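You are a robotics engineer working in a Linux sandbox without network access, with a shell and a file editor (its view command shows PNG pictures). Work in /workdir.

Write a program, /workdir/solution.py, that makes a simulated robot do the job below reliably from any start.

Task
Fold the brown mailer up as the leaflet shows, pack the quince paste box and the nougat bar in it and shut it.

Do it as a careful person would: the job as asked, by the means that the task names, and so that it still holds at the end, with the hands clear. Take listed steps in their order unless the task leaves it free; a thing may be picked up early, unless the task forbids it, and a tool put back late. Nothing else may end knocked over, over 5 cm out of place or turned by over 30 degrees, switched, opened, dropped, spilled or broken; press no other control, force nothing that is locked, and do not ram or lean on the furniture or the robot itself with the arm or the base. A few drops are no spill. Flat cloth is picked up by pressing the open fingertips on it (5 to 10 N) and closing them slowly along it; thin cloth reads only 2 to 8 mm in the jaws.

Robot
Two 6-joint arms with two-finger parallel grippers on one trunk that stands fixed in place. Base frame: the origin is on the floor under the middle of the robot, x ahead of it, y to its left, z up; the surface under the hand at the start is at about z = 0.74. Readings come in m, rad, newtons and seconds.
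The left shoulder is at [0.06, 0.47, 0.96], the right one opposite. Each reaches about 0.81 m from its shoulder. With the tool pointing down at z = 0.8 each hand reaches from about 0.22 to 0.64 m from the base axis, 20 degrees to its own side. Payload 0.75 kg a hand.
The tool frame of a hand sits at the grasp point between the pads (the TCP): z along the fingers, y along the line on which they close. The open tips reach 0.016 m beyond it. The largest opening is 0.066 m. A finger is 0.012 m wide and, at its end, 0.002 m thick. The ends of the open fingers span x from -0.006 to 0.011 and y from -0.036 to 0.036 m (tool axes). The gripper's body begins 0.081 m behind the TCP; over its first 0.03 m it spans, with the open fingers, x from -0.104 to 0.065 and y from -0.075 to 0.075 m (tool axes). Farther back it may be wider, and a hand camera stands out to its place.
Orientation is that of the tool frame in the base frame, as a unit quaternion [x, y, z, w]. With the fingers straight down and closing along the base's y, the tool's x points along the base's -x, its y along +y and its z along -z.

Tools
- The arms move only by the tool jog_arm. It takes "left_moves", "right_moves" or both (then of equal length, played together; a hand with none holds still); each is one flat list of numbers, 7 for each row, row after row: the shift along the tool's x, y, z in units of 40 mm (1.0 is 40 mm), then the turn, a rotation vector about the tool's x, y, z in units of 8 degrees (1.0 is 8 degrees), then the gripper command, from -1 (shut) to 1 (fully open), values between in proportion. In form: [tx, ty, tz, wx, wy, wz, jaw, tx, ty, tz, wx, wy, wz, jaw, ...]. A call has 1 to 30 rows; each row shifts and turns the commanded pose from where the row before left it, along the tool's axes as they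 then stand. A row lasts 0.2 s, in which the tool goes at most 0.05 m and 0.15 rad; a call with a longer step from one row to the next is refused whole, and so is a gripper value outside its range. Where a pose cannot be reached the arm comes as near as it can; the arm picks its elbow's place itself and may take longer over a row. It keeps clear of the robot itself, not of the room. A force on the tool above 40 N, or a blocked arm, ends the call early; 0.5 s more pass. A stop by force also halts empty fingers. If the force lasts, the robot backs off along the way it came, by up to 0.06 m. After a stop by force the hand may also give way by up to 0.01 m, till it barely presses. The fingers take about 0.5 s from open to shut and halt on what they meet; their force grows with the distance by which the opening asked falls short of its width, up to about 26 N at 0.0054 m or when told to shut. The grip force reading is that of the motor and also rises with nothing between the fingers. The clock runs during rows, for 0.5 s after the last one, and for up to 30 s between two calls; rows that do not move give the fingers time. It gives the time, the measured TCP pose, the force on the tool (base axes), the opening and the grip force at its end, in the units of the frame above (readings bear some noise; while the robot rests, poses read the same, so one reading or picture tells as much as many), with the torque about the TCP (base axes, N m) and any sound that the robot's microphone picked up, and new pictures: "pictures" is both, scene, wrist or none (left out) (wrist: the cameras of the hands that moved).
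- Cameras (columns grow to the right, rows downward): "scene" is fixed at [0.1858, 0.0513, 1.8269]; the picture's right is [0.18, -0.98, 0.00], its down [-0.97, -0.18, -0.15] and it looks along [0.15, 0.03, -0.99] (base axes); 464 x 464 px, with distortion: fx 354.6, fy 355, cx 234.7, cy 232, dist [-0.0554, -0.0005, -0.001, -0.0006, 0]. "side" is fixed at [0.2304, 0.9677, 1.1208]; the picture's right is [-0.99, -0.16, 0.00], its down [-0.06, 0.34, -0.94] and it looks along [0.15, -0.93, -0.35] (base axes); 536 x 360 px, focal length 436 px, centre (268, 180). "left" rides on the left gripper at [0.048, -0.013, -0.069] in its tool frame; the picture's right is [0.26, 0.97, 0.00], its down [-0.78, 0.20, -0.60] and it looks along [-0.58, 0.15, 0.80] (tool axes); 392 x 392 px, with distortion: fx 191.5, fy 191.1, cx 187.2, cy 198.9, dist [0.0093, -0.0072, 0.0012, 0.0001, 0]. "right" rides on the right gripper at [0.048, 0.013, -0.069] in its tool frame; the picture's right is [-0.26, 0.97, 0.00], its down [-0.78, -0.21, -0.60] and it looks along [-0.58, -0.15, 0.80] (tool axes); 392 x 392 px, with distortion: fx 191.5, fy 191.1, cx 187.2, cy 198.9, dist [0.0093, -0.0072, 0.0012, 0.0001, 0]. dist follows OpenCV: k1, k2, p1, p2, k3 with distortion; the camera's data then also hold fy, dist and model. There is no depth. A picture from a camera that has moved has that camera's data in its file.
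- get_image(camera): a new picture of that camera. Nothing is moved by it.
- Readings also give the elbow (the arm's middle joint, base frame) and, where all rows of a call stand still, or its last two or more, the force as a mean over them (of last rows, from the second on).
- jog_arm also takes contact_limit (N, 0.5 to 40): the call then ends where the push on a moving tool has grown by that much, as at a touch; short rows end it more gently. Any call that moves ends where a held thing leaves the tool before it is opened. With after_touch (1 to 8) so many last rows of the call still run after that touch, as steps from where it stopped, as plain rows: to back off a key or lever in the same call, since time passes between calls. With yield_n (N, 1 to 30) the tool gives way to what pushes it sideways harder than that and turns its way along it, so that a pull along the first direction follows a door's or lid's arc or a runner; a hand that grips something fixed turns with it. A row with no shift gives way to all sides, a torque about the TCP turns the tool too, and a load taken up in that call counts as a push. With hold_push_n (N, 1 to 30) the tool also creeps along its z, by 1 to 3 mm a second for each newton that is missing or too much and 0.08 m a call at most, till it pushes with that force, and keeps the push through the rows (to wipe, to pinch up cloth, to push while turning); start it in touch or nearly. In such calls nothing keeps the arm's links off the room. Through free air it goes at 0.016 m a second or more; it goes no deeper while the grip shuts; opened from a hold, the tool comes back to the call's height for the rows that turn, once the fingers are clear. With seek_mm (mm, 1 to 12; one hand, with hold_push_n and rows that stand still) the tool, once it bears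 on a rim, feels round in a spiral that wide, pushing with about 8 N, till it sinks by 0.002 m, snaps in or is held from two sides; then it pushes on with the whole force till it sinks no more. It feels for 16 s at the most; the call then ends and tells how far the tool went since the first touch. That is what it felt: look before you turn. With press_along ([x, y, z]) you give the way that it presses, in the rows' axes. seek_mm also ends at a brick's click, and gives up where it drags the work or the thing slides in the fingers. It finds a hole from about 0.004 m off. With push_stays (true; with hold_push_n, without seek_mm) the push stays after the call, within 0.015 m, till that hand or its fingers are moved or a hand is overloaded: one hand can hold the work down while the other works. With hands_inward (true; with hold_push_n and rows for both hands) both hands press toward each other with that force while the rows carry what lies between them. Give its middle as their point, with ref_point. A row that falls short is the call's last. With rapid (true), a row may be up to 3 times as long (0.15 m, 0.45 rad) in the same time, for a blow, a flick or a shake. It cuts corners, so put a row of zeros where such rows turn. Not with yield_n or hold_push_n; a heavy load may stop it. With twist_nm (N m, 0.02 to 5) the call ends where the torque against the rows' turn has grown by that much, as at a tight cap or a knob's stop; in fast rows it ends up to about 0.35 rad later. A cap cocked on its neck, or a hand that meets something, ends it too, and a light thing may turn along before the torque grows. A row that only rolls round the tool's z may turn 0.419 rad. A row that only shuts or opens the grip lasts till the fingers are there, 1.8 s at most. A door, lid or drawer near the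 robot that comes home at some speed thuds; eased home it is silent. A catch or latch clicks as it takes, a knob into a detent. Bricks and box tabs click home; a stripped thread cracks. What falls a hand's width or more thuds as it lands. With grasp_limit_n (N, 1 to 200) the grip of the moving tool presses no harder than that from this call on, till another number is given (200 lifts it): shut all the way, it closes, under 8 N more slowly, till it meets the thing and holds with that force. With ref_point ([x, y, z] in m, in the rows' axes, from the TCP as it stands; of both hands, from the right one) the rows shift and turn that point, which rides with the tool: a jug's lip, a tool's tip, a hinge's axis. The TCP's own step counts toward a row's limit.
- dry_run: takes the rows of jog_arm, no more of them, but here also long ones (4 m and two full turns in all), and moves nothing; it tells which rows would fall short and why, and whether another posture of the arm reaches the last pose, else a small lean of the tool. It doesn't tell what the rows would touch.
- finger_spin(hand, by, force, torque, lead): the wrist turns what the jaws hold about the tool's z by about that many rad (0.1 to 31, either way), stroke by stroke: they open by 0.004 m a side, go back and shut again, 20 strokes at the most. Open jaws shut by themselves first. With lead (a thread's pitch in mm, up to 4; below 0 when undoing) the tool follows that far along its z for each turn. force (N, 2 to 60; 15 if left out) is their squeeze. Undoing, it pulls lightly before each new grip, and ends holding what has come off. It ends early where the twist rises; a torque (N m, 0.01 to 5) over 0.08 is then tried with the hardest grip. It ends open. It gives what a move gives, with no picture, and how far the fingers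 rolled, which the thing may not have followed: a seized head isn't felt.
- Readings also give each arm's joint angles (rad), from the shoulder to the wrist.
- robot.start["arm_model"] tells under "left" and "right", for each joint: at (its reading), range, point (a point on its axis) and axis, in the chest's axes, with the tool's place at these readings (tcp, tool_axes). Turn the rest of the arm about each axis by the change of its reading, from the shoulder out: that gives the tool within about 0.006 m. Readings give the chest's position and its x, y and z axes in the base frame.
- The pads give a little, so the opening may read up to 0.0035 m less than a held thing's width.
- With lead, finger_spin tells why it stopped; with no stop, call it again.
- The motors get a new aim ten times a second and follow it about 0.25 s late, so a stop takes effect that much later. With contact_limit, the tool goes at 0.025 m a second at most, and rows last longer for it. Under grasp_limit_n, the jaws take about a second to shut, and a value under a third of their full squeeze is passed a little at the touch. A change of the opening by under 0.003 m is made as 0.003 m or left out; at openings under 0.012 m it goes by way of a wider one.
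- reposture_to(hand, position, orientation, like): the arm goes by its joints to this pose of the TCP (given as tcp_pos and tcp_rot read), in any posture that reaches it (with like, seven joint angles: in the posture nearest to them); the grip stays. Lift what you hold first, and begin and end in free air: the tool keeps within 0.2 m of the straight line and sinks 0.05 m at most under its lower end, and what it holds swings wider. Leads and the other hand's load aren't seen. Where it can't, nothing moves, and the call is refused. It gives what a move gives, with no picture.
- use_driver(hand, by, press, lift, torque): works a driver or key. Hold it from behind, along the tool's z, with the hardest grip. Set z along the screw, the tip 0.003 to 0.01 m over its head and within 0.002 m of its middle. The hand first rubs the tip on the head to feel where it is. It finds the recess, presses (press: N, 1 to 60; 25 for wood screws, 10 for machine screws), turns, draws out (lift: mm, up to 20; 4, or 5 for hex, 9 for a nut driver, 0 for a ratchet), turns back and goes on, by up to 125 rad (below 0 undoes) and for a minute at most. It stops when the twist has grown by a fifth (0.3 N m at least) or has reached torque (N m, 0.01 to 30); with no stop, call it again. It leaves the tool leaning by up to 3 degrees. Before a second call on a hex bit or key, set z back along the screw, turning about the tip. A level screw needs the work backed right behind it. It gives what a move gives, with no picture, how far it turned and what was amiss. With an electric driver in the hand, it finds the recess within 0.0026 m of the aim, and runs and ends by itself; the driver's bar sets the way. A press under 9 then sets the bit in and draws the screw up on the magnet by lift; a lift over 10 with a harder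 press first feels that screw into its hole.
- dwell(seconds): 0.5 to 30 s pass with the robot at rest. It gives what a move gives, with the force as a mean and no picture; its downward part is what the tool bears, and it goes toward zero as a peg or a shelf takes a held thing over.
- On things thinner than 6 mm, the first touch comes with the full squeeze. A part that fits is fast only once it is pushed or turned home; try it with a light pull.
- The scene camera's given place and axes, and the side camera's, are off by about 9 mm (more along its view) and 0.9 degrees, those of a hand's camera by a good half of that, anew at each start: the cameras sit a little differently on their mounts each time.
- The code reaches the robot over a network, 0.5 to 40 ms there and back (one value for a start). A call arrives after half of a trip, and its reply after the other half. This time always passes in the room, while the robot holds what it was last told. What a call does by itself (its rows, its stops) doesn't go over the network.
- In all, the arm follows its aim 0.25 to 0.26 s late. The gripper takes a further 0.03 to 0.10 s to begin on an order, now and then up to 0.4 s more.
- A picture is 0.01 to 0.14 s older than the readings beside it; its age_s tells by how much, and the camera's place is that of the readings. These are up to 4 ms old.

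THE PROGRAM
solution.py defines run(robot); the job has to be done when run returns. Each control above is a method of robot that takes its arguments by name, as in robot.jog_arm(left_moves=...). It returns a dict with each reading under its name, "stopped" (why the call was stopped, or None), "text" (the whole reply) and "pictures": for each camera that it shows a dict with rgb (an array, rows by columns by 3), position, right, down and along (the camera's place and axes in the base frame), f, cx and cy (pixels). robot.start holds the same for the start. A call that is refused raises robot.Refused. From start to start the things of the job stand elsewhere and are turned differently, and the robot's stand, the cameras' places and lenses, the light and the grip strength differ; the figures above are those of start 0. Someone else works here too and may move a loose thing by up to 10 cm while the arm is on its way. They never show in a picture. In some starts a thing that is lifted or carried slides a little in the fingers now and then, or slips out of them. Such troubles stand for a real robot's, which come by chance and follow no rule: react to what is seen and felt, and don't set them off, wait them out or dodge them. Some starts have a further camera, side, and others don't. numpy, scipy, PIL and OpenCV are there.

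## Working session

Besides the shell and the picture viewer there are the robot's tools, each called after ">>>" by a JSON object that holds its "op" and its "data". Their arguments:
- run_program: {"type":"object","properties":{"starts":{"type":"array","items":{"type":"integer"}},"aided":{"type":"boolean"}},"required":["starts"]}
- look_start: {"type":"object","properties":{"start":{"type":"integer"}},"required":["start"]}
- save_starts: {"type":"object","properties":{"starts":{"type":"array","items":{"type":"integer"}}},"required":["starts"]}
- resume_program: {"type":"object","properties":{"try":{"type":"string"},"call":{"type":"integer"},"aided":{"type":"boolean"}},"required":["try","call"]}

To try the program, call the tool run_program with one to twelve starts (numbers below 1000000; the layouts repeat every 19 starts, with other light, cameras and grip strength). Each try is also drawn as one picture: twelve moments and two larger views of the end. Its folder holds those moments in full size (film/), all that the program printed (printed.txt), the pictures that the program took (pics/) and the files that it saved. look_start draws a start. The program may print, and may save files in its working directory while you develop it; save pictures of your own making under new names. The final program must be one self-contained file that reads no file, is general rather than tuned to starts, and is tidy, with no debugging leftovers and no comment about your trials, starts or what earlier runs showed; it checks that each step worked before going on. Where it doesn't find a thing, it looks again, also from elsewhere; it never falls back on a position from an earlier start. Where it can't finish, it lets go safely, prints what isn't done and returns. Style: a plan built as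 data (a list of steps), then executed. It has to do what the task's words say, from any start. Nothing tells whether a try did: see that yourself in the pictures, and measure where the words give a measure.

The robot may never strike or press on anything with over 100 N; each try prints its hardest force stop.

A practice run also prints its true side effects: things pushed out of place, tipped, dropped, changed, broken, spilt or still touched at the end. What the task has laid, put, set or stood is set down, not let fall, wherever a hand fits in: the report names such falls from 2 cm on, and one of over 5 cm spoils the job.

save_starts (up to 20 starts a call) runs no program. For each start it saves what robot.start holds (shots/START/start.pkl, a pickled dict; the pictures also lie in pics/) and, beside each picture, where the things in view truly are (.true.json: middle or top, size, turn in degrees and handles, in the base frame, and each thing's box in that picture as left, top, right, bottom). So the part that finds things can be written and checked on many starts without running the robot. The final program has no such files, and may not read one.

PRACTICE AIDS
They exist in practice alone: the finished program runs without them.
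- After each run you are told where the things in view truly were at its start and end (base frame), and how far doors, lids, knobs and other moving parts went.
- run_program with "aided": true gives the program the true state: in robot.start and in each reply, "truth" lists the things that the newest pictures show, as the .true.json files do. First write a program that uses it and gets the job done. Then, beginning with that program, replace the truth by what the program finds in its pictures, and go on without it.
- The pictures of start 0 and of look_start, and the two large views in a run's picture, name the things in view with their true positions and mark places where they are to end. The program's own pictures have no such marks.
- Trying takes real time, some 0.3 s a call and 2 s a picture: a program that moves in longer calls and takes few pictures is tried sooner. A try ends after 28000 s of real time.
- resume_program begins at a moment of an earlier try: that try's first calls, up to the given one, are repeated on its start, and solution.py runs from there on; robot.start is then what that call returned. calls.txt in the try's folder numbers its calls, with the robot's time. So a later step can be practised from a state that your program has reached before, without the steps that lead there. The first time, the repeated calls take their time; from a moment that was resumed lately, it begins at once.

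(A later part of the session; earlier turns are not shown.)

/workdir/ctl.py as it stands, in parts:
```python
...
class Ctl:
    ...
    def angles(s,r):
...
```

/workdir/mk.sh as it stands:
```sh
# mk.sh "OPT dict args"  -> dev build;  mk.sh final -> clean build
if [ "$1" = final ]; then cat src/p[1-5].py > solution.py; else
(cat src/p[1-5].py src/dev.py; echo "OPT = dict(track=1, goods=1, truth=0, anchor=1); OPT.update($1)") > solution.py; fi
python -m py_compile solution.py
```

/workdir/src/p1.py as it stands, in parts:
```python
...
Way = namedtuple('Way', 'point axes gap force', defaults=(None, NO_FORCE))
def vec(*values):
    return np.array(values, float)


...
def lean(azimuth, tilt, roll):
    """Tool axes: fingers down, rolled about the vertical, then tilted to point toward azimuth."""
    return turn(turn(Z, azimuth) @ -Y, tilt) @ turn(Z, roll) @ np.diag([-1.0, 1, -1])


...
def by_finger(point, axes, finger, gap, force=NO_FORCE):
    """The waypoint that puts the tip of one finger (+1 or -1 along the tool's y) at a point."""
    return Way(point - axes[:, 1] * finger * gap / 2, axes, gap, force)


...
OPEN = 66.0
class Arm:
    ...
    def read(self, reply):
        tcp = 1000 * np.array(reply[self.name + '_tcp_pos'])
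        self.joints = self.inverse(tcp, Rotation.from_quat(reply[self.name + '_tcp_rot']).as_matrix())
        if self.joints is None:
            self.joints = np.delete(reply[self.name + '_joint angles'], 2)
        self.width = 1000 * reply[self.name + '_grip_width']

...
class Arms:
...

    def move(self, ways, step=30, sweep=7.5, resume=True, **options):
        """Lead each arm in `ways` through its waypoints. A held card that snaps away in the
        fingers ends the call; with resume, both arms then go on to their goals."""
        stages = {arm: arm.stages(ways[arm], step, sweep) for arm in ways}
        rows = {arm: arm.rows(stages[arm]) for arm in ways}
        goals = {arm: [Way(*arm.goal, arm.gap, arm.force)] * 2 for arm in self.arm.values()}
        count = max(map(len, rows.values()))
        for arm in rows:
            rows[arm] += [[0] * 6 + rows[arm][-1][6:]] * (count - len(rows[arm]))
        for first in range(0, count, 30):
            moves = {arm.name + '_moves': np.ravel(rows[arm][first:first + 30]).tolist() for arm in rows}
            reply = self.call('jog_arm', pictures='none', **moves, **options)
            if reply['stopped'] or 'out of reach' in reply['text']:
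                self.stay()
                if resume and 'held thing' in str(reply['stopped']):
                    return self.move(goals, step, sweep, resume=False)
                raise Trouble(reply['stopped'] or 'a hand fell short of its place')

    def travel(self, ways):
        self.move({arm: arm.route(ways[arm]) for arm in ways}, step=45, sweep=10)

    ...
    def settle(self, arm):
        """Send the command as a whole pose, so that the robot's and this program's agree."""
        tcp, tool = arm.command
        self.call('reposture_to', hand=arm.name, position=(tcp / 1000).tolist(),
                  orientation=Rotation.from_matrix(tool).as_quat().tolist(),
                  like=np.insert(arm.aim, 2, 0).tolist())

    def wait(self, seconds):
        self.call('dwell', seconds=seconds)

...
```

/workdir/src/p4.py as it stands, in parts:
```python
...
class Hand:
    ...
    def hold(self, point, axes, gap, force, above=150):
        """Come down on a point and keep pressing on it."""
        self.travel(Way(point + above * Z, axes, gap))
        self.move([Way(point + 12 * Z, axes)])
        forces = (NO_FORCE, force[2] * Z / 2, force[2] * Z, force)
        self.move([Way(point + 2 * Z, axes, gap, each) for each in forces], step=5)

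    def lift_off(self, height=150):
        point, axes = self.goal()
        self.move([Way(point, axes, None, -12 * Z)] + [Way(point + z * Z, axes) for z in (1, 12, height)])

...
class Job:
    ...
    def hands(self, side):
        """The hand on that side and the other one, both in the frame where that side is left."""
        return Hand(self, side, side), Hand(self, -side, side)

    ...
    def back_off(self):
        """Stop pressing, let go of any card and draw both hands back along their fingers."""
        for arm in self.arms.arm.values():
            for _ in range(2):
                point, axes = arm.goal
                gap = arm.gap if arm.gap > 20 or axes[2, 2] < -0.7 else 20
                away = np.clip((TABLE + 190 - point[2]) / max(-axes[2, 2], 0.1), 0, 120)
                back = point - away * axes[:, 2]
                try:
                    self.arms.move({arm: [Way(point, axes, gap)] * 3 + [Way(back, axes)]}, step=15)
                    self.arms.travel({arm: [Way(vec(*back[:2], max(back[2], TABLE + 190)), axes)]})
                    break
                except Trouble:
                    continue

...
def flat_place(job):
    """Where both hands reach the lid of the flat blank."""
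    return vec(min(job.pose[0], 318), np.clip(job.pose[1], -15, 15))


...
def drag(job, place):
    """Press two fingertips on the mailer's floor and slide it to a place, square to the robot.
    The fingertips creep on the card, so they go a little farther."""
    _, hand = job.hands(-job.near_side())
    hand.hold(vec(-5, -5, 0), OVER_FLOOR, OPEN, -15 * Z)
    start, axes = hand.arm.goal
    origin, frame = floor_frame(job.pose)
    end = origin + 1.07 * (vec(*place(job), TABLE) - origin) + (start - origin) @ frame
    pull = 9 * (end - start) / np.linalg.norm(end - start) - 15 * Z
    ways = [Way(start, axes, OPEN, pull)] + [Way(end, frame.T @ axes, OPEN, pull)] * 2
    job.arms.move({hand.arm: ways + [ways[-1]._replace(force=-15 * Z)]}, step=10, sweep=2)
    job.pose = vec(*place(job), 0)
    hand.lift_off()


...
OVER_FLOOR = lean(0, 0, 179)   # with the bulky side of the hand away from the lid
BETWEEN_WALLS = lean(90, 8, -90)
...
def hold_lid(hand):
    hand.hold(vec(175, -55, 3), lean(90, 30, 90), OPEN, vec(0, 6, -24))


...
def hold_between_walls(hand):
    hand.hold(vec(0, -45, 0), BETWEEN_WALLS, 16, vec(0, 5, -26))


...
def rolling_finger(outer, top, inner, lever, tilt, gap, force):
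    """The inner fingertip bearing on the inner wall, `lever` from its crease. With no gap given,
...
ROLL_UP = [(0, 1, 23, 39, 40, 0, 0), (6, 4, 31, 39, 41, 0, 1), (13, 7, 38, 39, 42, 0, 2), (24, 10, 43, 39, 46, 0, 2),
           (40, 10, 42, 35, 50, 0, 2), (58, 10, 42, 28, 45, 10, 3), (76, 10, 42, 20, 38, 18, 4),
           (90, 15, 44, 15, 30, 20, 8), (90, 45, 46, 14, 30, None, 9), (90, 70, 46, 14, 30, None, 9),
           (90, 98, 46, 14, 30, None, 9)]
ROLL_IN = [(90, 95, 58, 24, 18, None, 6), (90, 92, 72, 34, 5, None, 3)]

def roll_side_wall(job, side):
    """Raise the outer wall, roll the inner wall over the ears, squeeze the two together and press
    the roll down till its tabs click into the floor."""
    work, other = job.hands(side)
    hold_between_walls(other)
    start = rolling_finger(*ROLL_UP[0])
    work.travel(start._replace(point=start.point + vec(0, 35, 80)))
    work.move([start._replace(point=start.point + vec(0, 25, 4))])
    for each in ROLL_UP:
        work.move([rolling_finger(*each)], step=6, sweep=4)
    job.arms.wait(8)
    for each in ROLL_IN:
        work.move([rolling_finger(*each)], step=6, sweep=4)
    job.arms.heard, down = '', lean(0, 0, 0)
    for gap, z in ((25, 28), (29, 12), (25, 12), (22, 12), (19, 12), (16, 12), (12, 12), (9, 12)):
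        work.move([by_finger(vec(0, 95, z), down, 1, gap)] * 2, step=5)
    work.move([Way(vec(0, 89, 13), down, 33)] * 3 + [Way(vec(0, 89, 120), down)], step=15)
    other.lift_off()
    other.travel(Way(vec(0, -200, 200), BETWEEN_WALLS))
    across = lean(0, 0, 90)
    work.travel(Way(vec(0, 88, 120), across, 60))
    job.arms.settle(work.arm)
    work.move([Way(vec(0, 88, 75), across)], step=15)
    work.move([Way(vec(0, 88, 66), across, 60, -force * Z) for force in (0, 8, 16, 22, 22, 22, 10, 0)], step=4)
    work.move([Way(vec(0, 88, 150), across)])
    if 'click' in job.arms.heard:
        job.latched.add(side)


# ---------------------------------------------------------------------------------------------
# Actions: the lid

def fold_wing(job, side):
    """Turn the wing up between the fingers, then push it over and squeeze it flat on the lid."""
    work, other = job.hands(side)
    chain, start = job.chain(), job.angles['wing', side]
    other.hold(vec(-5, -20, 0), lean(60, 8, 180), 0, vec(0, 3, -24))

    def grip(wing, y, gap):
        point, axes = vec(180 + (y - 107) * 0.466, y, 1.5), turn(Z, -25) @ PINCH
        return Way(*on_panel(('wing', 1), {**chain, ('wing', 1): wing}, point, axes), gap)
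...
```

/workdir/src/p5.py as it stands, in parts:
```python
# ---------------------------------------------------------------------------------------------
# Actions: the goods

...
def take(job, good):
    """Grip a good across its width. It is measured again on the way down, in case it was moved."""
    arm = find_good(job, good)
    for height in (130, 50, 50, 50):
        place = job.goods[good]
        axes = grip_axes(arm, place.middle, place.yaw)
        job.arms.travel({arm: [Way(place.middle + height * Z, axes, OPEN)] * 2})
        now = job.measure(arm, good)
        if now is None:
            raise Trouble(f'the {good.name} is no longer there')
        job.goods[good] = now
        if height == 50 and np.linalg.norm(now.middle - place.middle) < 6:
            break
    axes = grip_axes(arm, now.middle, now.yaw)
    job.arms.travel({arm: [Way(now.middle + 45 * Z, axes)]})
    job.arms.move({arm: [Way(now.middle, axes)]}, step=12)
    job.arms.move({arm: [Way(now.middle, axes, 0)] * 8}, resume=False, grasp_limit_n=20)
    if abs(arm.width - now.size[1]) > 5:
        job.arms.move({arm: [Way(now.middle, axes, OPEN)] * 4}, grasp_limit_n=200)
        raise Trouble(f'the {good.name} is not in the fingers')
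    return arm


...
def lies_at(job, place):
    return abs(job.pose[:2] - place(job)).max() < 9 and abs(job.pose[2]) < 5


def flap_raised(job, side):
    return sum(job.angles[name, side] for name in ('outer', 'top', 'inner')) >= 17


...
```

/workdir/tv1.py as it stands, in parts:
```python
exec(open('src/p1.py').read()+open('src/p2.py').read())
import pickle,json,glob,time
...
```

View /workdir/runs/046_start14/film.png

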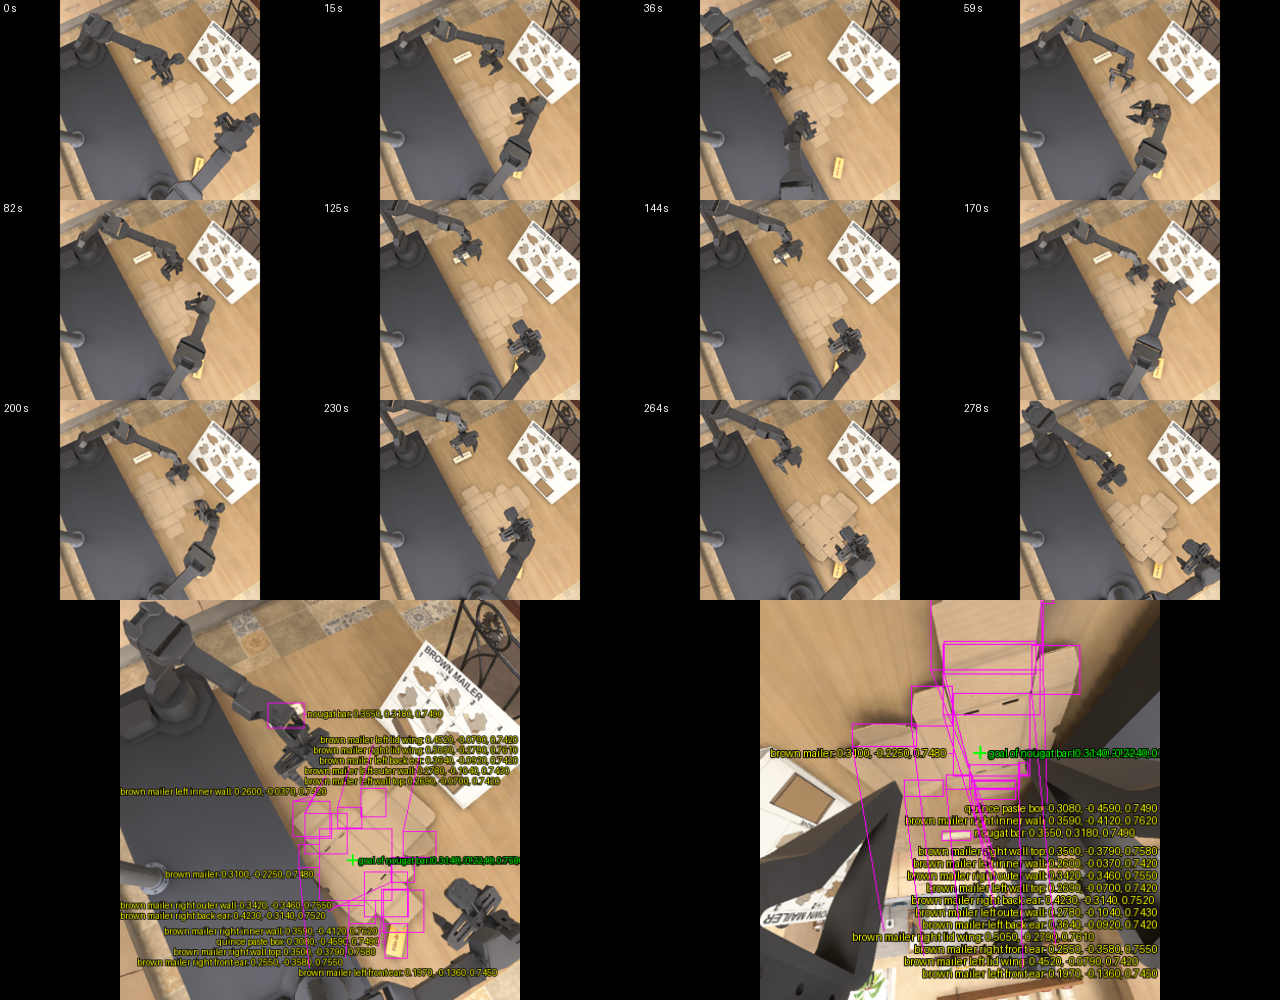

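```bash
cd /workdir; grep -E "STEP|TRUE|PRINT" runs/046_start2/out.txt | cut -c1-150 | tail -n +6
```

```text
TRUE [348. -30.   0.] 
STEP 3 slide the mailer within reach call 72 t=136
TRUE [320. -15.  -1.] 
STEP 4 raise a wing call 83 t=152
TRUE [320. -16.  -1.] wR=11
STEP 5 lift the back wall call 99 t=181
TRUE [319. -16.  -2.] B=47 wR=10
STEP 6 slide the mailer to its place call 122 t=233
TRUE [381. -17.  -3.] B=42 wR=10
STEP 7 raise the front wall call 133 t=250
TRUE [384. -19.  -2.] F=21 B=42 wR=11
STEP 8 fold the front wall up call 151 t=287
TRUE [383. -20.  -1.] F=92 B=42 feL=-32 feR=-32 wR=11
STEP 9 fold the back wall up call 169 t=337
TRUE [387. -17.  -2.] F=92 B=94 L=-48 feL=-32 beL=-45 feR=-32 beR=-44 wR=10
STEP 10 fold the ears in call 190 t=389
TRUE [386. -18.  -3.] F=86 B=82 L=-48 feL=79 beL=80 feR=-32 beR=-44 wR=10
STEP 11 fold the ears in call 212 t=456
TRUE [386. -18.  -3.] F=86 B=81 L=-48 feL=79 beL=79 feR=76 beR=80 wR=10
STEP 12 set the walls upright call 234 t=524
TRUE [386. -18.  -3.] F=92 B=92 L=-47 feL=79 beL=79 feR=76 beR=80 wR=10
STEP 13 raise a side wall call 256 t=567
TRUE [385. -19.  -3.] F=92 B=92 L=-47 feL=79 beL=79 iL=22 feR=76 beR=80 wR=10
STEP 14 roll a side wall in call 274 t=607
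TRUE [383. -17.  -2.] F=85 B=85 L=-47 feL=90 beL=90 oL=90 tL=70 iL=108 feR=76 beR=80 wR=10
TRUE [382. -14.  -2.] F=85 B=85 L=-47 feL=90 beL=90 oL=90 tL=70 iL=109 feR=76 beR=80 wR=10
PRINT roll a side wall in: stopped in row 1 (left hand): the held thing left the tool; the commanded pose is now the measured one
TRUE [412.   5.  -2.] F=85 B=85 L=-47 feL=90 beL=90 oL=90 tL=80 iL=100 feR=65 beR=64 wR=11 oR=4
PRINT roll a side wall in: stopped in row 4 (right hand): the force on the tool passed its limit at 47 N (the readings are from after the stop); the c
TRUE [468.   9.   1.] F=91 B=84 L=-48 feL=90 beL=90 oL=90 tL=80 iL=100 feR=65 beR=64 wR=11 oR=3
PRINT Not done: roll a side wall in; raise a side wall; roll a side wall in; fold a wing in; fold a wing in; slide the mailer to the middle; pack the 
```

```bash
cd /workdir; awk '/STEP 7/,/STEP 8/' runs/046_start2/out.txt | cut -c1-150 | head -12;  awk '/STEP 14/,/END/' runs/046_start2/out.txt | cut -c1-150 | head -72
```

```text
STEP 7 raise the front wall call 133 t=250
  134 257s jog L[31,62,151] e[0.7,4.4,1.2] F7 w0 | 
  135 258s jog L[31,57,150] e[1.2,-1.3,-0.2] F8 w0 | 
  136 259s jog L[28,57,12] e[-1.6,-1.1,0.4] F2 w0 | 
  137 261s jog L[29,56,5] e[-0.9,-2.0,3.2] F35 w0 dP[1, -2, 0] | 
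  138 263s jog R[-96,28,154] e[-1.4,-0.5,0.7] F9 w66 dP[1, -2, 0] | 
  139 265s jog R[-94,28,14] e[-0.8,0.3,-0.8] F2 w66 dP[1, -2, 0] | 
  140 268s jog R[-85,30,2] e[-1.0,1.5,0.1] F21 w66 dP[1, -2, 0] | 
  141 272s jog R[-63,28,50] e[-2.3,-0.2,-0.7] F16 w66 dP[3, -3, 1] | F=49
  142 274s jog R[-95,28,41] e[0.0,-0.2,0.9] F11 w66 dP[3, -3, 1] | F=21
  143 276s jog R[-97,27,163] e[-1.6,-1.3,2.8] F3 w66 dP[3, -3, 1] | 
  144 278s jog L[30,57,154] e[0.3,-1.1,2.0] F4 w0 dP[3, -2, 1] | 
STEP 14 roll a side wall in call 274 t=607
  275 614s jog R[8,-69,159] e[7.6,-23.6,9.1] F7 w16 | 
  276 616s jog R[0,-46,150] e[0.3,-0.5,-0.3] F7 w16 | 
  277 617s jog R[0,-43,12] e[0.1,1.6,-0.2] F2 w16 | 
  278 619s jog R[0,-44,4] e[-0.0,1.3,1.6] F33 w16 | 
  279 622s jog L[0,250,83] e[0.2,0.3,-0.7] F3 w0 | 
  280 624s jog L[-1,240,9] e[-0.5,-0.1,1.5] F6 w0 | 
  281 625s jog L[1,215,3] e[0.7,0.9,-0.2] F6 w0 | 
  282 627s jog L[1,204,27] e[1.2,-0.5,0.9] F5 w0 | oL=4 tL=4 iL=32
  283 628s jog L[1,190,49] e[1.1,0.1,2.1] F5 w0 | oL=12 tL=7 iL=38
  284 630s jog L[1,167,69] e[1.5,-0.5,1.8] F4 w0 | oL=22 tL=11 iL=46 F=89 B=89
  285 631s jog L[0,146,83] e[0.1,-1.0,2.2] F6 w0 | oL=38 F=87 B=86
  286 633s jog L[-1,126,84] e[-0.6,-0.2,1.1] F4 w10 | oL=60 tL=8 iL=38 feL=84 beL=84 F=85 B=84
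  287 634s jog L[0,106,79] e[0.2,-0.2,-0.1] F8 w18 | oL=78 feL=88 beL=88
  288 636s jog L[-1,91,72] e[-1.0,1.4,-2.6] F10 w21 | oL=90 tL=18 iL=46 feL=90 beL=90
  289 637s jog L[-1,87,59] e[-0.9,2.1,-5.3] F9 w24 | tL=64
  290 638s jog L[-1,86,52] e[-0.6,2.2,-4.3] F7 w24 | oL=87 tL=85 iL=43
  291 638s jog L[-1,88,47] e[-0.6,2.1,-1.0] F10 w21 | tL=92 iL=58
  292 647s dwe | tL=95
  293 648s jog L[0,88,38] e[-0.2,3.5,-1.8] F7 w21 | iL=68
  294 650s jog L[1,85,32] e[0.5,0.1,1.0] F7 w21 | 
  295 651s jog L[0,82,30] e[0.1,-0.5,1.8] F10 w25 | iL=63
  296 652s jog L[4,79,16] e[3.7,-1.4,4.0] F7 w30 | oL=90
  297 654s jog L[4,82,16] e[3.5,-0.7,3.9] F1 w25 STOP stopped in row 2 (left hand): the held thing left the tool; the commanded pose is now the  | iL=
  298 655s jog L[4,82,16] e[3.6,-0.8,3.8] F9 w25 R[-1,-43,4] e[-0.5,1.8,1.8] F28 w16 | 
  299 656s jog L[3,82,16] e[3.4,-1.8,3.8] F13 w23 | tL=91 iL=73
  300 657s jog L[4,83,16] e[3.5,-2.1,4.3] F10 w21 | tL=85 iL=81
  301 658s jog L[3,85,17] e[3.2,-1.5,5.2] F6 w17 | tL=76 iL=94
  302 659s jog L[3,88,17] e[3.4,-0.6,5.3] F5 w11 STOP stopped in row 2 (left hand): the held thing left the tool; the commanded pose is now the  | tL=
  303 661s jog L[4,88,16] e[3.7,-0.6,4.1] F10 w11 R[0,-43,4] e[-0.4,1.9,1.6] F37 w16 | 
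  304 662s jog L[4,89,16] e[3.7,-1.8,3.8] F8 w10 | 
  305 664s jog L[0,90,118] e[-0.1,0.5,-2.3] F4 w32 | 
  306 666s jog R[1,-46,151] e[1.3,-1.5,-1.1] F3 w16 | 
  307 668s jog R[0,-200,198] e[-0.3,-0.2,-1.6] F6 w16 | 
  308 672s jog L[-1,89,117] e[-0.6,0.7,-2.7] F9 w60 | 
  309 672s rep L[0,88,119] e[-0.4,0.2,-0.6] F7 w60 | 
  310 673s jog L[0,88,75] e[-0.0,-0.3,-0.2] F4 w60 | 
  311 676s jog L[1,87,69] e[0.6,-0.6,2.6] F14 w60 | 
  312 677s jog L[1,87,153] e[1.0,-0.5,3.1] F5 w60 dP[-2, 2, 1] | 
  313 684s jog L[44,197,206] e[-6.1,-17.9,-8.7] F8 w66 R[45,-214,209] e[-4.7,0.7,-5.6] F6 w66 dP[-2, 2, 1] | 
  314 686s jog L[51,216,216] e[1.1,0.5,1.3] F8 w66 R[49,-216,212] e[-0.6,-1.4,-2.9] F8 w66 dP[-2, 2, 1] | 
  315 686s rep L[51,216,216] e[0.8,0.6,1.2] F8 w66 dP[-2, 2, 1] | 
  316 687s rep R[50,-216,213] e[-0.5,-1.2,-1.8] F4 w66 dP[-2, 2, 1] | 
TRUE [383. -17.  -2.] F=85 B=85 L=-47 feL=90 beL=90 oL=90 tL=70 iL=108 feR=76 beR=80 wR=10
  320 694s jog R[6,-69,159] e[6.5,-24.5,9.1] F8 w16 | 
  321 695s jog R[1,-45,151] e[0.7,0.1,0.5] F7 w16 | 
  322 697s jog R[-2,-45,14] e[-1.5,0.2,1.7] F3 w16 | 
  323 698s jog R[-2,-45,4] e[-1.7,-0.2,1.8] F32 w16 | 
  324 702s jog L[1,250,83] e[1.1,0.0,-0.9] F2 w0 | 
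  325 703s jog L[1,239,7] e[0.7,-0.4,-0.4] F6 w0 | 
  326 705s jog L[1,215,3] e[1.0,0.4,-0.9] F5 w0 | 
  327 706s jog L[2,205,29] e[1.5,-0.2,2.4] F4 w0 | 
  328 708s jog L[1,188,50] e[0.6,-1.6,3.2] F4 w0 | 
  329 710s jog L[0,166,69] e[-0.3,-2.5,2.2] F3 w0 | 
  330 711s jog L[0,144,85] e[0.0,-2.9,3.8] F5 w0 | 
  331 713s jog L[-1,124,84] e[-0.7,-2.3,0.6] F3 w10 | 
  332 714s jog L[-2,106,77] e[-1.9,-0.8,-2.4] F6 w18 | 
  333 715s jog L[-6,89,67] e[-6.4,-0.6,-6.8] F8 w21 | 
  334 716s jog L[-4,89,54] e[-4.0,4.0,-10.9] F5 w24 | 
  335 717s jog L[-3,90,46] e[-3.3,5.8,-10.1] F5 w24 | 
  336 718s jog L[-2,88,45] e[-2.3,2.1,-2.9] F10 w21 | 
  337 726s dwe | 
  338 728s jog L[0,89,36] e[0.2,5.2,-3.8] F7 w21 | 
  339 729s jog L[0,89,29] e[-0.1,4.0,-2.5] F9 w20 | 
  340 730s jog L[-1,83,27] e[-0.7,0.5,-0.5] F8 w25 | 
  341 732s jog L[0,80,12] e[0.5,-0.3,-0.0] F7 w30 | 
  342 732s jog L[0,83,12] e[0.5,0.3,0.2] F10 w25 | 
  343 733s jog L[2,84,13] e[1.8,0.2,0.6] F8 w22 | 
  344 734s jog L[1,86,12] e[1.3,0.2,0.4] F10 w19 | 
  345 735s jog L[2,87,12] e[2.1,0.3,0.5] F6 w16 | 
  346 736s jog L[2,89,13] e[1.9,-0.1,0.8] F11 w12 | 
  347 737s jog L[2,90,13] e[1.8,-0.9,0.8] F11 w9 | 
```

```bash
cd /workdir; awk '/STEP 14/,/END/' runs/046_start2/out.txt | cut -c1-200 | sed -n '23p;28p;73,82p;104,130p'; grep -n "def press" -A16 st.py | head -40; ls runs/038_start7; grep -n -i -B8 -A3 "click" runs/038_start7/out.txt | cut -c1-220 | head -40
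```

```text
  296 652s jog L[4,79,16] e[3.7,-1.4,4.0] F7 w30 | oL=90
  301 658s jog L[3,85,17] e[3.2,-1.5,5.2] F6 w17 | tL=76 iL=94
  348 740s jog L[2,91,122] e[1.8,1.7,2.1] F3 w33 | 
  349 742s jog R[0,-44,151] e[0.5,1.1,-1.1] F2 w16 | 
  350 744s jog R[-1,-200,198] e[-0.5,0.2,-1.6] F6 w16 | 
  351 747s jog L[1,88,122] e[1.4,0.3,2.3] F7 w60 | 
  352 748s rep L[2,88,122] e[1.5,-0.1,2.3] F9 w60 | 
  353 749s jog L[-1,88,75] e[-0.9,0.3,-0.1] F3 w60 | 
  354 752s jog L[0,88,68] e[-0.4,0.1,2.5] F13 w60 | 
  355 753s jog L[1,88,151] e[0.9,-0.1,0.8] F4 w60 dP[-1, 3, 0] | 
  356 760s jog L[45,197,206] e[-4.9,-17.7,-8.7] F8 w66 R[45,-213,211] e[-5.2,1.8,-3.8] F4 w66 dP[-1, 3, 0] | 
  357 761s jog L[51,215,216] e[0.7,0.5,0.5] F8 w66 R[50,-215,215] e[-0.4,0.4,-0.5] F7 w66 dP[-1, 3, 0] | 
  381 803s jog L[0,89,37] e[-0.4,5.1,-3.2] F7 w20 | 
  382 805s jog L[0,89,27] e[0.0,4.4,-3.8] F8 w20 | 
  383 806s jog L[-1,83,27] e[-0.7,0.7,-0.9] F8 w25 | 
  384 807s jog L[1,80,12] e[1.4,-0.6,-0.3] F9 w29 | 
  385 808s jog L[2,82,13] e[1.7,-0.2,0.7] F10 w25 | iL=94
  386 810s jog L[2,84,13] e[2.0,0.4,1.2] F9 w22 | iL=97
  387 811s jog L[2,86,13] e[2.2,0.5,1.1] F8 w17 | tL=74
  388 812s jog L[2,87,13] e[2.2,-0.3,1.4] F7 w16 | iL=100
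  389 813s jog L[2,89,13] e[2.2,-0.1,1.3] F10 w12 | tL=70 iL=108
  390 815s jog L[2,90,14] e[2.4,-1.0,1.6] F1 w10 STOP stopped in row 2 (left hand): the held thing left the tool; the commanded pose is now the  dP[0, 2, 0] | 
  391 816s jog L[3,90,14] e[2.9,-0.3,1.5] F2 w13 R[0,-44,4] e[-0.4,0.9,1.8] F6 w16 STOP stopped in row 1 (left hand): the held thing left the tool; the commanded pose is now the  dP[1, 2, 0] | tL=74 i
PRINT roll a side wall in: stopped in row 1 (left hand): the held thing left the tool; the commanded pose is now the measured one
  392 818s jog L[-6,96,88] e[-8.0,4.8,-45.8] F24 w13 dP[-3, 22, 1] | oR=14
  393 819s jog L[-6,97,88] e[-7.8,5.8,-101.6] F4 w13 STOP stopped in row 1 (left hand): the arm was blocked; the commanded pose is now the measured  dP[-3, 23, 1] | tR=2
  394 822s jog L[-3,96,156] e[-3.3,5.8,-34.1] F19 w19 dP[-3, 45, 0] | iR=7 tR=8
  395 822s jog L[-3,96,157] e[-2.6,6.1,-32.7] F18 w19 dP[-2, 46, 0] | 
  396 825s jog R[-3,-55,133] e[0.1,-1.2,-3.4] F4 w16 dP[-1, 15, 0] | tR=1 oR=3 tL=80 beR=64 iL=100 feR=65
  397 826s jog R[-2,-53,187] e[0.2,1.1,-3.5] F3 w16 dP[0, 15, 0] | 
  398 833s jog L[50,215,211] e[-0.4,-0.1,-3.5] F6 w66 R[42,-192,209] e[-7.9,23.4,-6.3] F5 w66 dP[30, 19, 0] | iR=1
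  399 834s jog L[49,215,212] e[-0.6,-0.0,-3.3] F6 w66 R[50,-215,212] e[-0.5,0.2,-3.1] F7 w66 dP[30, 19, 0] | 
  400 835s rep L[49,216,213] e[-1.1,0.7,-2.0] F5 w66 dP[30, 19, 0] | 
  401 836s rep R[50,-215,214] e[-0.3,-0.2,-1.1] F6 w66 dP[30, 19, 0] | 
TRUE [412.   5.  -2.] F=85 B=85 L=-47 feL=90 beL=90 oL=90 tL=80 iL=100 feR=65 beR=64 wR=11 oR=4
  405 842s jog R[3,-72,159] e[3.3,-26.6,8.9] F9 w16 | B=86
  406 844s jog R[1,-46,149] e[0.5,-0.7,-0.7] F9 w16 | 
  407 845s jog R[2,-36,105] e[2.3,8.8,93.3] F1 w16 STOP stopped in row 4 (right hand): the force on the tool passed its limit at 47 N (the reading dP[56, 4, 3] | F=91 B=84
PRINT roll a side wall in: stopped in row 4 (right hand): the force on the tool passed its limit at 47 N (the readings are from after the stop); the commanded pose is now the measured one
calls.txt
film
film.png
log.pkl
out.txt
pics
printed.txt
solution.py
1-343 resumed after w0 z8 F-22 L[33, 85, 13] e[1.6, -5.7, 4.8] F[5, -11, 20] R[32, -49, 3] e[-1.5, 0.6, 0.7] F[3, -1, 28] | M[32, -3, 0] y1 t0 BW=84 FW=84 LFE=90 LIW=103 LLW=10 LOW=90 LWT=77 RBE=78 RFE=78
2-located [0.38  0.017 0.74 ] 1.0
3-347 open L[0, 88, 111] e[-0.3, -0.5, 1.3] F[-1, 0, -4] | M[-1, 0, 0] y2 t0 BW=84 FW=84 L=-46 LFE=90 LIW=102 LLW=10 LOW=90 LWT=78 RBE=78 RFE=78
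4-   M[-1, 0, 0] y2 t0 BW=84 FW=84 L=-46 LFE=90 LIW=102 LLW=10 LOW=90 LWT=78 RBE=78 RFE=78
5-356 over L[0, 89, 74] e[0.1, 0.6, -0.7] F[1, 0, 2] | M[-1, 0, 0] y1 t0 BW=84 FW=84 LBE=90 LFE=90 LIW=102 LLW=10 LOW=90 LWT=78 RBE=78 RFE=78
6:357 press 0 L[0, 88, 66] e[-0.2, -0.1, 0.2] F[0, -1, 8] heard: click, click | M[-1, 0, 0] y1 t0 BW=86 FW=86 LBE=90 LFE=90 LIW=98 LLW=10 LOW=90 LWT=81 RBE=78 RFE=78
7-358 press 8 L[0, 88, 66] e[-0.3, -0.1, 0.1] F[1, -1, 13] | M[-1, 0, 0] y1 t0 BW=88 FW=88 L=-46 LBE=90 LIW=98 LLW=10 LOW=90 LWT=81 RBE=78 RFE=78
8-359 press 16 L[-1, 88, 65] e[-0.6, 0.2, -1.0] F[2, -2, 16] | M[-1, 0, 0] y1 t0 BW=88 FW=88 L=-46 LBE=90 LIW=91 LLW=10 LOW=90 LWT=88 RBE=78 RFE=78
9-360 press 22 L[-1, 88, 65] e[-0.7, 0.3, -1.2] F[6, -7, 23] | M[-1, 0, 0] y1 t0 BW=88 FW=88 L=-46 LBE=90 LIW=90 LLW=10 LOW=90 LWT=90 RBE=78 RFE=78
```

```bash
cd /workdir; grep -n "def " st.py | tr '\n' ' '; echo; sed -n '/^def squeeze/,/^def wing/p' st.py | cut -c1-220| head -40; for r in 039 040; do grep -i -B12 -A2 "click" runs/${r}_start7/out.txt | sed -E 's/ R\[.*\|/ |/; s/(LBE|LFE|LLW|RBE|RFE|LOW|LIW|LWT|L)=[-0-9]+ ?//g' | cut -c1-170 ; done; tail -n 14 runs/037_start7/out.txt | sed -E 's/ R\[.*\|/ |/; s/(LBE|LFE|LLW|RBE|RFE|L)=[-0-9]+ ?//g' | cut -c1-170
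```

```text
2:def setpose(g,x,y,yaw=0): g.c=np.array([x,y,.74]);g.M=rz(yaw) 3:def now(g,name): 5:def hold(g,h,p,R,jaw,N=26,side=(0,0),up=80): 9:def unhold(g,h,up=80): 12:def pry(g,sg,hinge,u,r,N,top,kap,lam=5,cam=1,up=90,turn=0,N0=None): 22:def back1(g): 40:def drag(g,h,to,yaw=0,N=15): 45:def sweep(o,u,r,a,lam,depth=12,kap=0): 50:def front(g): 71:def back2(g): 92:def earway(e,a,z=18,r=40): 97:def ear(g,sg,e,top=125): 106:def ears(g,sg): 112:def chain(root,mid): return dict(outerL=root,topL=mid/2,innerL=mid/2) 113:def rollway(root,mid,lam,w,rho=40,x=0): 122:def side1(g,sg,sq=0): 135:def side2(g,sg): 149:def state(g): 155:def square(g,sg): 171:def rollway(root,top,inner,rho,lam,w,N,x=0): 183:def side2(g,sg): 195:def side2(g,sg): 215:def wing(g,sg): 227:    def jaws(y,w,F=0):  235:def pack(g,sg): 241:    def q6(p,R): 258:def tuckpinch(l,t,y=62,j=-1,flip=0): return (*on('tuck',dict(back=90,lid=l,tuck=t),[262,y,1.5],RW@rz(180*flip)),j) 259:def tuckpush(l,t,b,L,w,N=0,y=-35): 263:def lidpush(l,d,L,w,N=0,y=-35): 267:def tuckpush(l,t,b,L,w,N=0,y=-30): 270:def lidpush(l,d,L,w,N=0,y=-30): 273:def tuck(g): 285:def shut(g): 
   width 0.0095 15.7
338 w13 z12 F0 L[3, 88, 14] e[2.8, -0.6, 1.6] F[5, -7, -3] | M[0, 0, 0] y1 t0 BW=84 FW=84 LIW=108 LOW=90 LWT=70 
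   width 0.0129 0.4
340 w10 z12 F0 L[3, 88, 14] e[2.7, -2.2, 1.7] F[5, -6, 0] | M[0, 0, 0] y1 t0 BW=84 FW=84 LIW=109 LOW=90 LWT=70 
   width 0.0105 2.1
340 w6 z12 F0 L[2, 88, 14] e[2.4, -3.6, 1.5] F[8, -10, 0] | M[0, 0, 0] y1 t0 BW=84 FW=84 LIW=110 LOW=90 LWT=70 
   width 0.0084 16.7
341 w0 z12 F0 L[1, 89, 14] e[1.2, -6.0, 1.6] F[8, -13, 0] | M[-1, 1, 0] y1 t0 BW=84 FW=84 LIW=110 LOW=90 LWT=70 
   width 0.0084 17.7
342 w0 z10 F-10 L[1, 89, 13] e[1.4, -5.8, 3.3] F[5, -8, 14] | M[-1, 1, 0] y1 t0 BW=84 FW=84 LIW=109 LOW=90 LWT=71 
   width 0.0088 17.3
343 w0 z8 F-22 L[1, 89, 13] e[1.4, -5.8, 4.8] F[6, -10, 21] | M[-1, 1, 0] y1 t0 BW=84 FW=84 LIW=103 LOW=90 LWT=77 
   width 0.0088 17.7
344 open L[-3, 97, 2] e[-2.9, 8.1, -108.3] F[-2, 2, 7] STOP stopped in row 2 (left hand): the force on the tool passed its limit at 40 N (the readings are from  stops so 
```

```bash
cd /workdir; sed -n 195,214p st.py | cut -c1-240; grep -l -i click runs/0*/out.txt; for r in 039 040 041; do grep -i -B22 -A4 "click" runs/${r}_start7/out.txt | grep -v width | sed -E 's/(LBE|LFE|LLW|RBE|RFE|LOW|LIW|LWT|L)=[-0-9]+ ?//g' | cut -c1-200 ; done;  tail -n 12 runs/040_start7/out.txt | sed -E 's/(LBE|LFE|LLW|RBE|RFE|LOW|LIW|LWT|L)=[-0-9]+ ?//g' | cut -c1-200
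```

```text
def side2(g,sg):
    h,o=('left','right')[::sg];mv=lambda wps,**k:g.move(**{h:[mirror(w,sg) for w in wps]},**k)
    p,R,j,F=rollway(*ROLL[0])
    mv([(p+[0,35,50],R,-1),(p+[0,25,3],R,-1)],tag='ready')
    mv([(p,R,-1)],v=6,tag='under',pic='wrist')
    for s in ROLL[1:]:
        mv([rollway(*s)],v=6,w=.07,tag=f'roll {s[:3]}')
    g.r=g.robot.dwell(seconds=8);g.look(h)
    for s in SQ[:2]:
        mv([rollway(*s)],v=6,w=.07,tag=f'sq {s[:3]}')
    for w,z in((25,28),(29,12),(25,12),(22,12),(19,12),(16,12),(12,12),(9,12)):
        mv([fin([0,95,z],D,1,w/33-1)]*2,v=5,tag=f'w{w} z{z}');g.say('   width',g.arm[h].width,g.r[h+'_grasp_force'])
    mv([([0,89,13],D,0)]*3+[([0,89,110],D,0)],v=15,tag='open',pic='wrist')
    R=lean(0,0,90)
    mv([([0,88,110],R,.8),([0,88,75],R,.8)],tag='over',pic='wrist')
    mv([([0,88,66],R,.8,[0,0,-F]) for F in(0,8,16,22,22,22,10,0)],v=4,tag='press')
    mv([([0,88,130],R,.8)],tag='up',pic='wrist')
    unhold(g,o,130)
RW2=rz(-25)@RW
HW=lean(60,8,180)
runs/038_start7/out.txt
runs/041_start7/out.txt
434 resumed after w25 z12 L[28, 42, 2] e[-2.1, -0.4, 0.2] F[-2, 0, 6] R[35, -85, 13] e[2.3, 0.2, 1.3] F[-1, -1, 1] STOP stopped in row 2 (right hand): the held thing left the tool; the commanded pose 
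located [0.378 0.017 0.74 ] 2.0
435 rehold L[0, 45, 2] e[-1.8, -0.2, -0.0] F[-2, 6, 27] | M[0, 0, 0] y2 t0 BW=88 FW=88 RIW=79 ROW=89 RWT=85
436 w22 z12 R[1, -83, 13] e[1.3, 1.0, 1.1] F[6, 8, 0] | M[0, 0, 0] y2 t0 BW=88 FW=88 RIW=79 ROW=89 RWT=87
438 w19 z12 R[1, -85, 13] e[0.0, 0.0, 0.0] F[-2, -2, 1] STOP stopped in row 2 (right hand): the held thing left the tool; the commanded pose is now the measured  | M[0, -1, 0] y2 t0 BW=88 FW=88 RIW=91
439 w19 z12 again L[0, 45, 2] e[-1.7, -0.3, -0.0] F[-4, 6, 34] R[1, -85, 13] e[0.6, 0.8, 0.6] F[0, -2, 5] | M[0, -1, 0] y2 t0 BW=88 FW=88 RIW=91 ROW=89 RWT=78
440 w16 z12 R[1, -89, 12] e[0.0, 0.0, 0.0] F[0, -1, -1] STOP stopped in row 2 (right hand): the held thing left the tool; the commanded pose is now the measured  | M[1, -1, 0] y2 t0 BW=87 FW=87 RIW=99
441 w16 z12 again L[0, 44, 2] e[-1.3, -0.7, 0.1] F[-2, 3, 24] R[-3, -88, 7] e[-2.5, -0.7, -4.5] F[-5, -8, 2] | M[1, -1, 0] y2 t0 BW=87 FW=87 RIW=99 ROW=90 RWT=80
442 w12 z12 R[-1, -90, 9] e[-1.2, -0.8, -3.4] F[6, 7, -2] heard: click, click | M[1, -1, 0] y2 t0 BW=89 FW=89 RIW=99 ROW=90 RWT=80
444 w9 z12 R[-2, -90, 9] e[-1.7, 0.5, -3.1] F[5, 8, 0] | M[1, -1, 0] y2 t0 BW=89 FW=89 RIW=100 ROW=90 RWT=81
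446 open R[0, -90, 107] e[-0.2, -1.3, -3.0] F[-1, -1, -4] | M[1, -1, 0] y2 t0 BW=89 FW=89 RIW=98 ROW=90 RWT=81
443 w12 z12 again L[1, 45, 2] e[-1.2, 0.3, 0.2] F[-4, 5, 17] R[5, -87, 22] e[4.7, 1.7, 10.1] F[-1, -5, 4] | M[2, 0, 0] y2 t0 BW=88 FW=88 RIW=107 ROW=90 RWT=70
   width 0.0119 1.4
445 w9 z12 R[4, -88, 22] e[4.3, 2.1, 10.4] F[1, 1, -6] | M[2, 0, 1] y2 t0 BW=88 FW=88 RIW=109 ROW=90 RWT=69
   width 0.0101 3.8
447 open R[3, -86, 123] e[2.8, 3.1, 13.3] F[0, 0, -4] | M[2, 0, 0] y2 t0 BW=88 FW=88 RIW=109 ROW=90 RWT=69
451 over R[3, -84, 87] e[3.3, 3.6, 12.0] F[0, 1, 3] | M[2, 0, 0] y2 t0 BW=88 FW=88 RIW=109 ROW=90 RWT=69
454 press R[0, -87, 68] e[-0.3, 0.7, 1.8] F[-3, -4, 0] | M[2, 0, 0] y2 t0 BW=88 FW=88 RIW=109 ROW=90 RWT=69
455 up R[2, -84, 143] e[1.7, 3.7, 13.3] F[0, -1, -3] | M[2, 0, 0] y2 t0 BW=88 FW=88 RIW=109 ROW=90 RWT=69
457  L[5, 43, 144] e[3.1, -2.3, 12.0] F[0, 1, -3] | M[2, 0, 0] y2 t0 RIW=109 ROW=90 RWT=70
459  L[-19, 248, 178] e[1.0, -2.0, 8.2] F[5, -3, 0] R[-18, -249, 179] e[2.3, 1.4, 8.7] F[6, 5, 0] | M[2, 0, 0] y2 t0 BW=88 FW=88 RIW=109 ROW=90 RWT=70
   M[2, 0, 0] y2 t0 BW=88 FW=88 RIW=109 ROW=90 RWT=70
located [0.38  0.017 0.74 ] 2.0
```

```bash
cd /workdir
python - <<'E'
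s=open('src/p4.py').read()
old=s[s.index("def roll_side_wall"):s.index("# ---------------------------------------------------------------------------------------------\n# Actions: the lid")]
new='''def roll_side_wall(job, side):
    """Raise the outer wall, roll the inner wall over the ears, squeeze the two together so that
    the tabs find their slots, and press the roll down till they click."""
    work, other = job.hands(side)
    down, across = lean(0, 0, 0), lean(0, 0, 90)
    hold_between_walls(other)
    job.arms.heard = ''
    if roll_angle(job, side) < 230:
        start = rolling_finger(*ROLL_UP[0])
        work.travel(start._replace(point=start.point + vec(0, 35, 80)))
        work.move([start._replace(point=start.point + vec(0, 25, 4))])
        for each in ROLL_UP:
            work.move([rolling_finger(*each)], step=6, sweep=4)
        job.arms.wait(8)
        for each in ROLL_IN:
            work.move([rolling_finger(*each)], step=6, sweep=4)
    else:
        work.travel(by_finger(vec(0, 100, 120), down, 1, 40))
        work.move([by_finger(vec(0, 100, 28), down, 1, 40)], step=15)
    for gap, z in ((25, 28), (29, 16), (25, 16), (22, 16), (19, 16), (16, 16), (12, 16)):
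        work.move([by_finger(vec(0, 95, z), down, 1, gap)] * 2, step=5)
    work.move([Way(vec(0, 90, 16), down, 0)] * 4)
    for z, force in ((14, 12), (11, 24), (9, 26), (11, 0)):
        work.move([Way(vec(0, 90, z), down, 0, -force * Z)] * 2)
    work.move([Way(vec(0, 89, 13), down, 33)] * 3 + [Way(vec(0, 89, 120), down)], step=15)
    other.lift_off()
    other.travel(Way(vec(0, -200, 200), BETWEEN_WALLS))
    work.travel(Way(vec(0, 88, 120), across, 60))
    job.arms.settle(work.arm)
    work.move([Way(vec(0, 88, 75), across)], step=15)
    work.move([Way(vec(0, 88, 66), across, 60, -force * Z) for force in (0, 8, 16, 24, 24, 24, 10, 0)], step=4)
    work.move([Way(vec(0, 88, 150), across)])
    if 'click' in job.arms.heard:
        job.latched.add(side)


def roll_angle(job, side):
    return sum(job.angles[name, side] for name in ('outer', 'top', 'inner'))


'''
s=s.replace(old,new)
s=s.replace('''                gap = arm.gap if arm.gap > 20 or axes[2, 2] < -0.7 else 20
''','''                gap = min(arm.width + 14, OPEN) if arm.width > 1 else 0
''')
s=s.replace("vec(min(job.pose[0], 318), np.clip","vec(324, np.clip")
s=s.replace("lean(90, 30, 90), OPEN, vec(0, 6, -24))","lean(75, 30, 75), OPEN, vec(0, 6, -24))")
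s=s.replace("hand.hold(vec(-5, -5, 0), OVER_FLOOR, OPEN, -15 * Z)","hand.hold(vec(max(-5, 315 - job.pose[0]), -5, 0), OVER_FLOOR, OPEN, -15 * Z)")
open('src/p4.py','w').write(s)
s=open('src/p1.py').read()
s=s.replace("sweep=7.5, resume=True,","sweep=7.5, resumes=3,").replace("with resume, both arms then go on","so many times, both arms then go on").replace("if resume and 'held","if resumes and 'held").replace("sweep, resume=False)","sweep, resumes - 1)")
open('src/p1.py','w').write(s)
s=open('src/p5.py').read()
s=s.replace("resume=False","resumes=0")
s=s.replace("return sum(job.angles[name, side] for name in ('outer', 'top', 'inner')) >= 17","return roll_angle(job, side) >= 17")
s=s.replace("abs(job.pose[:2] - place(job)).max() < 9","abs(job.pose[:2] - place(job)).max() < 8")
open('src/p5.py','w').write(s)
E
for a in "346 -10 4 7,7" "290 -80 -4 -7,-6"; do echo == $a; python fake.py $a 2>&1 | grep -E "^(raise a w|lift|slide|roll|FAIL| )"| cut -c1-170; done; sh mk.sh "track=0,goods=0,truth=1,resume=('046_start2',14)"
```

```text
== 346 -10 4 7,7
raise a wing                     t=133 reach 600 margin 4
lift the back wall               t=185 reach 544 margin 14 lf+/lid(-29,0.46) lf+/tuck(-12,0.46) lrail/tuck(-6,0.46) lrail/lid(5,0.46) lf+/wingL(7,0.46)
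roll a side wall in              t=618 reach 534 margin 22 hands(1,'rail|cam',0.5)
roll a side wall in              t=733 reach 525 margin 24 hands(1,'cam|rail',0.51)
== 290 -80 -4 -7,-6
lift the back wall               t=200 reach 554 margin 15 lf+/lid(-27,0.47) lf+/tuck(-19,0.46) lrail/tuck(-19,0.46) lf-/lid(-9,0.46) lf+/wingL(-1,0.46)
roll a side wall in              t=636 reach 529 margin 23 hands(1,'rail|cam',0.51)
roll a side wall in              t=751 reach 538 margin 21 hands(1,'cam|rail',0.5)
slide the mailer to the middle   t=888 reach 587 margin 11
```

>>> {"op": "resume_program", "data": {"try": "046_start2", "call": 274, "aided": true}}

```text
start 2: the program ran to its end; ended at 1041 s after 250 calls; force stops 1, the hardest at 43 N; side effects: none; picture: runs/047_start2/film.png
truly, at the start (base frame, m): brown mailer middle [0.348, -0.03, 0.741], turned -90.0 degrees; quince paste box middle [0.394, -0.431, 0.749], turned -124.0 degrees; brown mailer inside top [0.352, -0.03, 0.743], turned -90.0 degrees; nougat bar middle [0.403, 0.301, 0.749], turned 1.0 degrees; brown mailer right inner wall middle [0.348, -0.224, 0.741], turned to 0.0 degrees (shut 90.0, open 0.0); brown mailer right wall top middle [0.348, -0.19, 0.741], turned to 0.0 degrees (shut 90.0, open 0.0); brown mailer right outer wall middle [0.348, -0.155, 0.741], turned to -0.0 degrees (shut 90.0, open 0.0); brown mailer left outer wall middle [0.348, 0.095, 0.741], turned to -0.0 degrees (shut 90.0, open 0.0); brown mailer left wall top middle [0.348, 0.13, 0.741], turned to 0.0 degrees (shut 90.0, open 0.0); brown mailer right back ear middle [0.435, -0.145, 0.741], turned to 0.0 degrees (shut 90.0, open 0.0); brown mailer left inner wall middle [0.348,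 0.164, 0.741], turned to 0.0 degrees (shut 90.0, open 0.0); brown mailer right front ear middle [0.261, -0.145, 0.741], turned to -0.0 degrees (shut 90.0, open 0.0); brown mailer left front ear middle [0.261, 0.085, 0.741], turned to -0.0 degrees (shut 90.0, open 0.0); brown mailer left back ear middle [0.435, 0.085, 0.741], turned to 0.0 degrees (shut 90.0, open 0.0); brown mailer front wall middle [0.26, -0.03, 0.741], turned to 0.0 degrees (shut 90.0, open 0.0); brown mailer right lid wing middle [0.523, -0.135, 0.741], turned to 0.0 degrees (shut 90.0, open 0.0)
truly, at the end (base frame, m): brown mailer middle [0.378, -0.015, 0.741], turned -92.0 degrees; quince paste box middle [0.394, -0.431, 0.749], turned -124.0 degrees; brown mailer inside top [0.382, -0.015, 0.743], turned -92.0 degrees; nougat bar middle [0.403, 0.301, 0.749], turned 1.0 degrees; brown mailer right lid wing middle [0.466, -0.123, 0.846], turned to 10.3 degrees (shut 90.0, open 0.0); brown mailer left lid wing middle [0.477, 0.087, 0.843], turned to 0.2 degrees (shut 90.0, open 0.0); brown mailer right inner wall middle [0.372, -0.191, 0.779], turned to 53.2 degrees (shut 90.0, open 0.0); brown mailer left wall top middle [0.382, 0.075, 0.805], turned to 90.4 degrees (shut 90.0, open 0.0); brown mailer right wall top middle [0.372, -0.174, 0.751], turned to 0.7 degrees (shut 90.0, open 0.0); brown mailer left back ear middle [0.412, 0.074, 0.771], turned to 89.5 degrees (shut 90.0, open 0.0); brown mailer right back ear middle [0.406, -0.11, 0.771], turned to 79.6 degrees (shut 90.0, open 0.0); brown mailer left outer wall middle [0.382, 0.079, 0.773], turned to 89.6 degrees (shut 90.0, open 0.0); brown mailer left inner wall middle [0.382, 0.072, 0.773], turned to 89.0 degrees (shut 90.0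, open 0.0); brown mailer right outer wall middle [0.374, -0.139, 0.746], turned to 8.5 degrees (shut 90.0, open 0.0); brown mailer left front ear middle [0.351, 0.076, 0.771], turned to 89.5 degrees (shut 90.0, open 0.0); brown mailer right front ear middle [0.343, -0.108, 0.771], turned to 78.8 degrees (shut 90.0, open 0.0)
truly, parts that move: brown mailer right inner wall turns from 90 (shut) to 0 (open) degrees: 0 at the start, 0 to 102 on the way, 53.2 at the end; brown mailer right wall top turns from 90 (shut) to 0 (open) degrees: 0 at the start, -0.4 to 13.6 on the way, 0.7 at the end; brown mailer right outer wall turns from 90 (shut) to 0 (open) degrees: -0 at the start, -0.1 to 27.1 on the way, 8.5 at the end; brown mailer left outer wall turns from 90 (shut) to 0 (open) degrees: -0 at the start, -0.1 to 90.4 on the way, 89.6 at the end; brown mailer left wall top turns from 90 (shut) to 0 (open) degrees: 0 at the start, -0.6 to 94.6 on the way, 90.4 at the end; brown mailer right back ear turns from 90 (shut) to 0 (open) degrees: 0 at the start, -78.8 to 134.8 on the way, 79.6 at the end; brown mailer left inner wall turns from 90 (shut) to 0 (open) degrees: 0 at the start, -0.1 to 109.5 on the way, 89 at the end; brown mailer right front ear turns from 90 (shut) to 0 (open) degrees: -0 at the start, -58.7 to 133.1 on the way, 78.8 at the end
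roll a side wall in: stopped in row 2 (right hand): the force on the tool passed its limit at 43 N (the readings are from after the stop); the commanded pose is now the measured one
Not done: roll a side wall in; fold a wing in; fold a wing in; slide the mailer to the middle; pack the quince paste box; pack the nougat bar; fold the tuck flap; shut the lid
```

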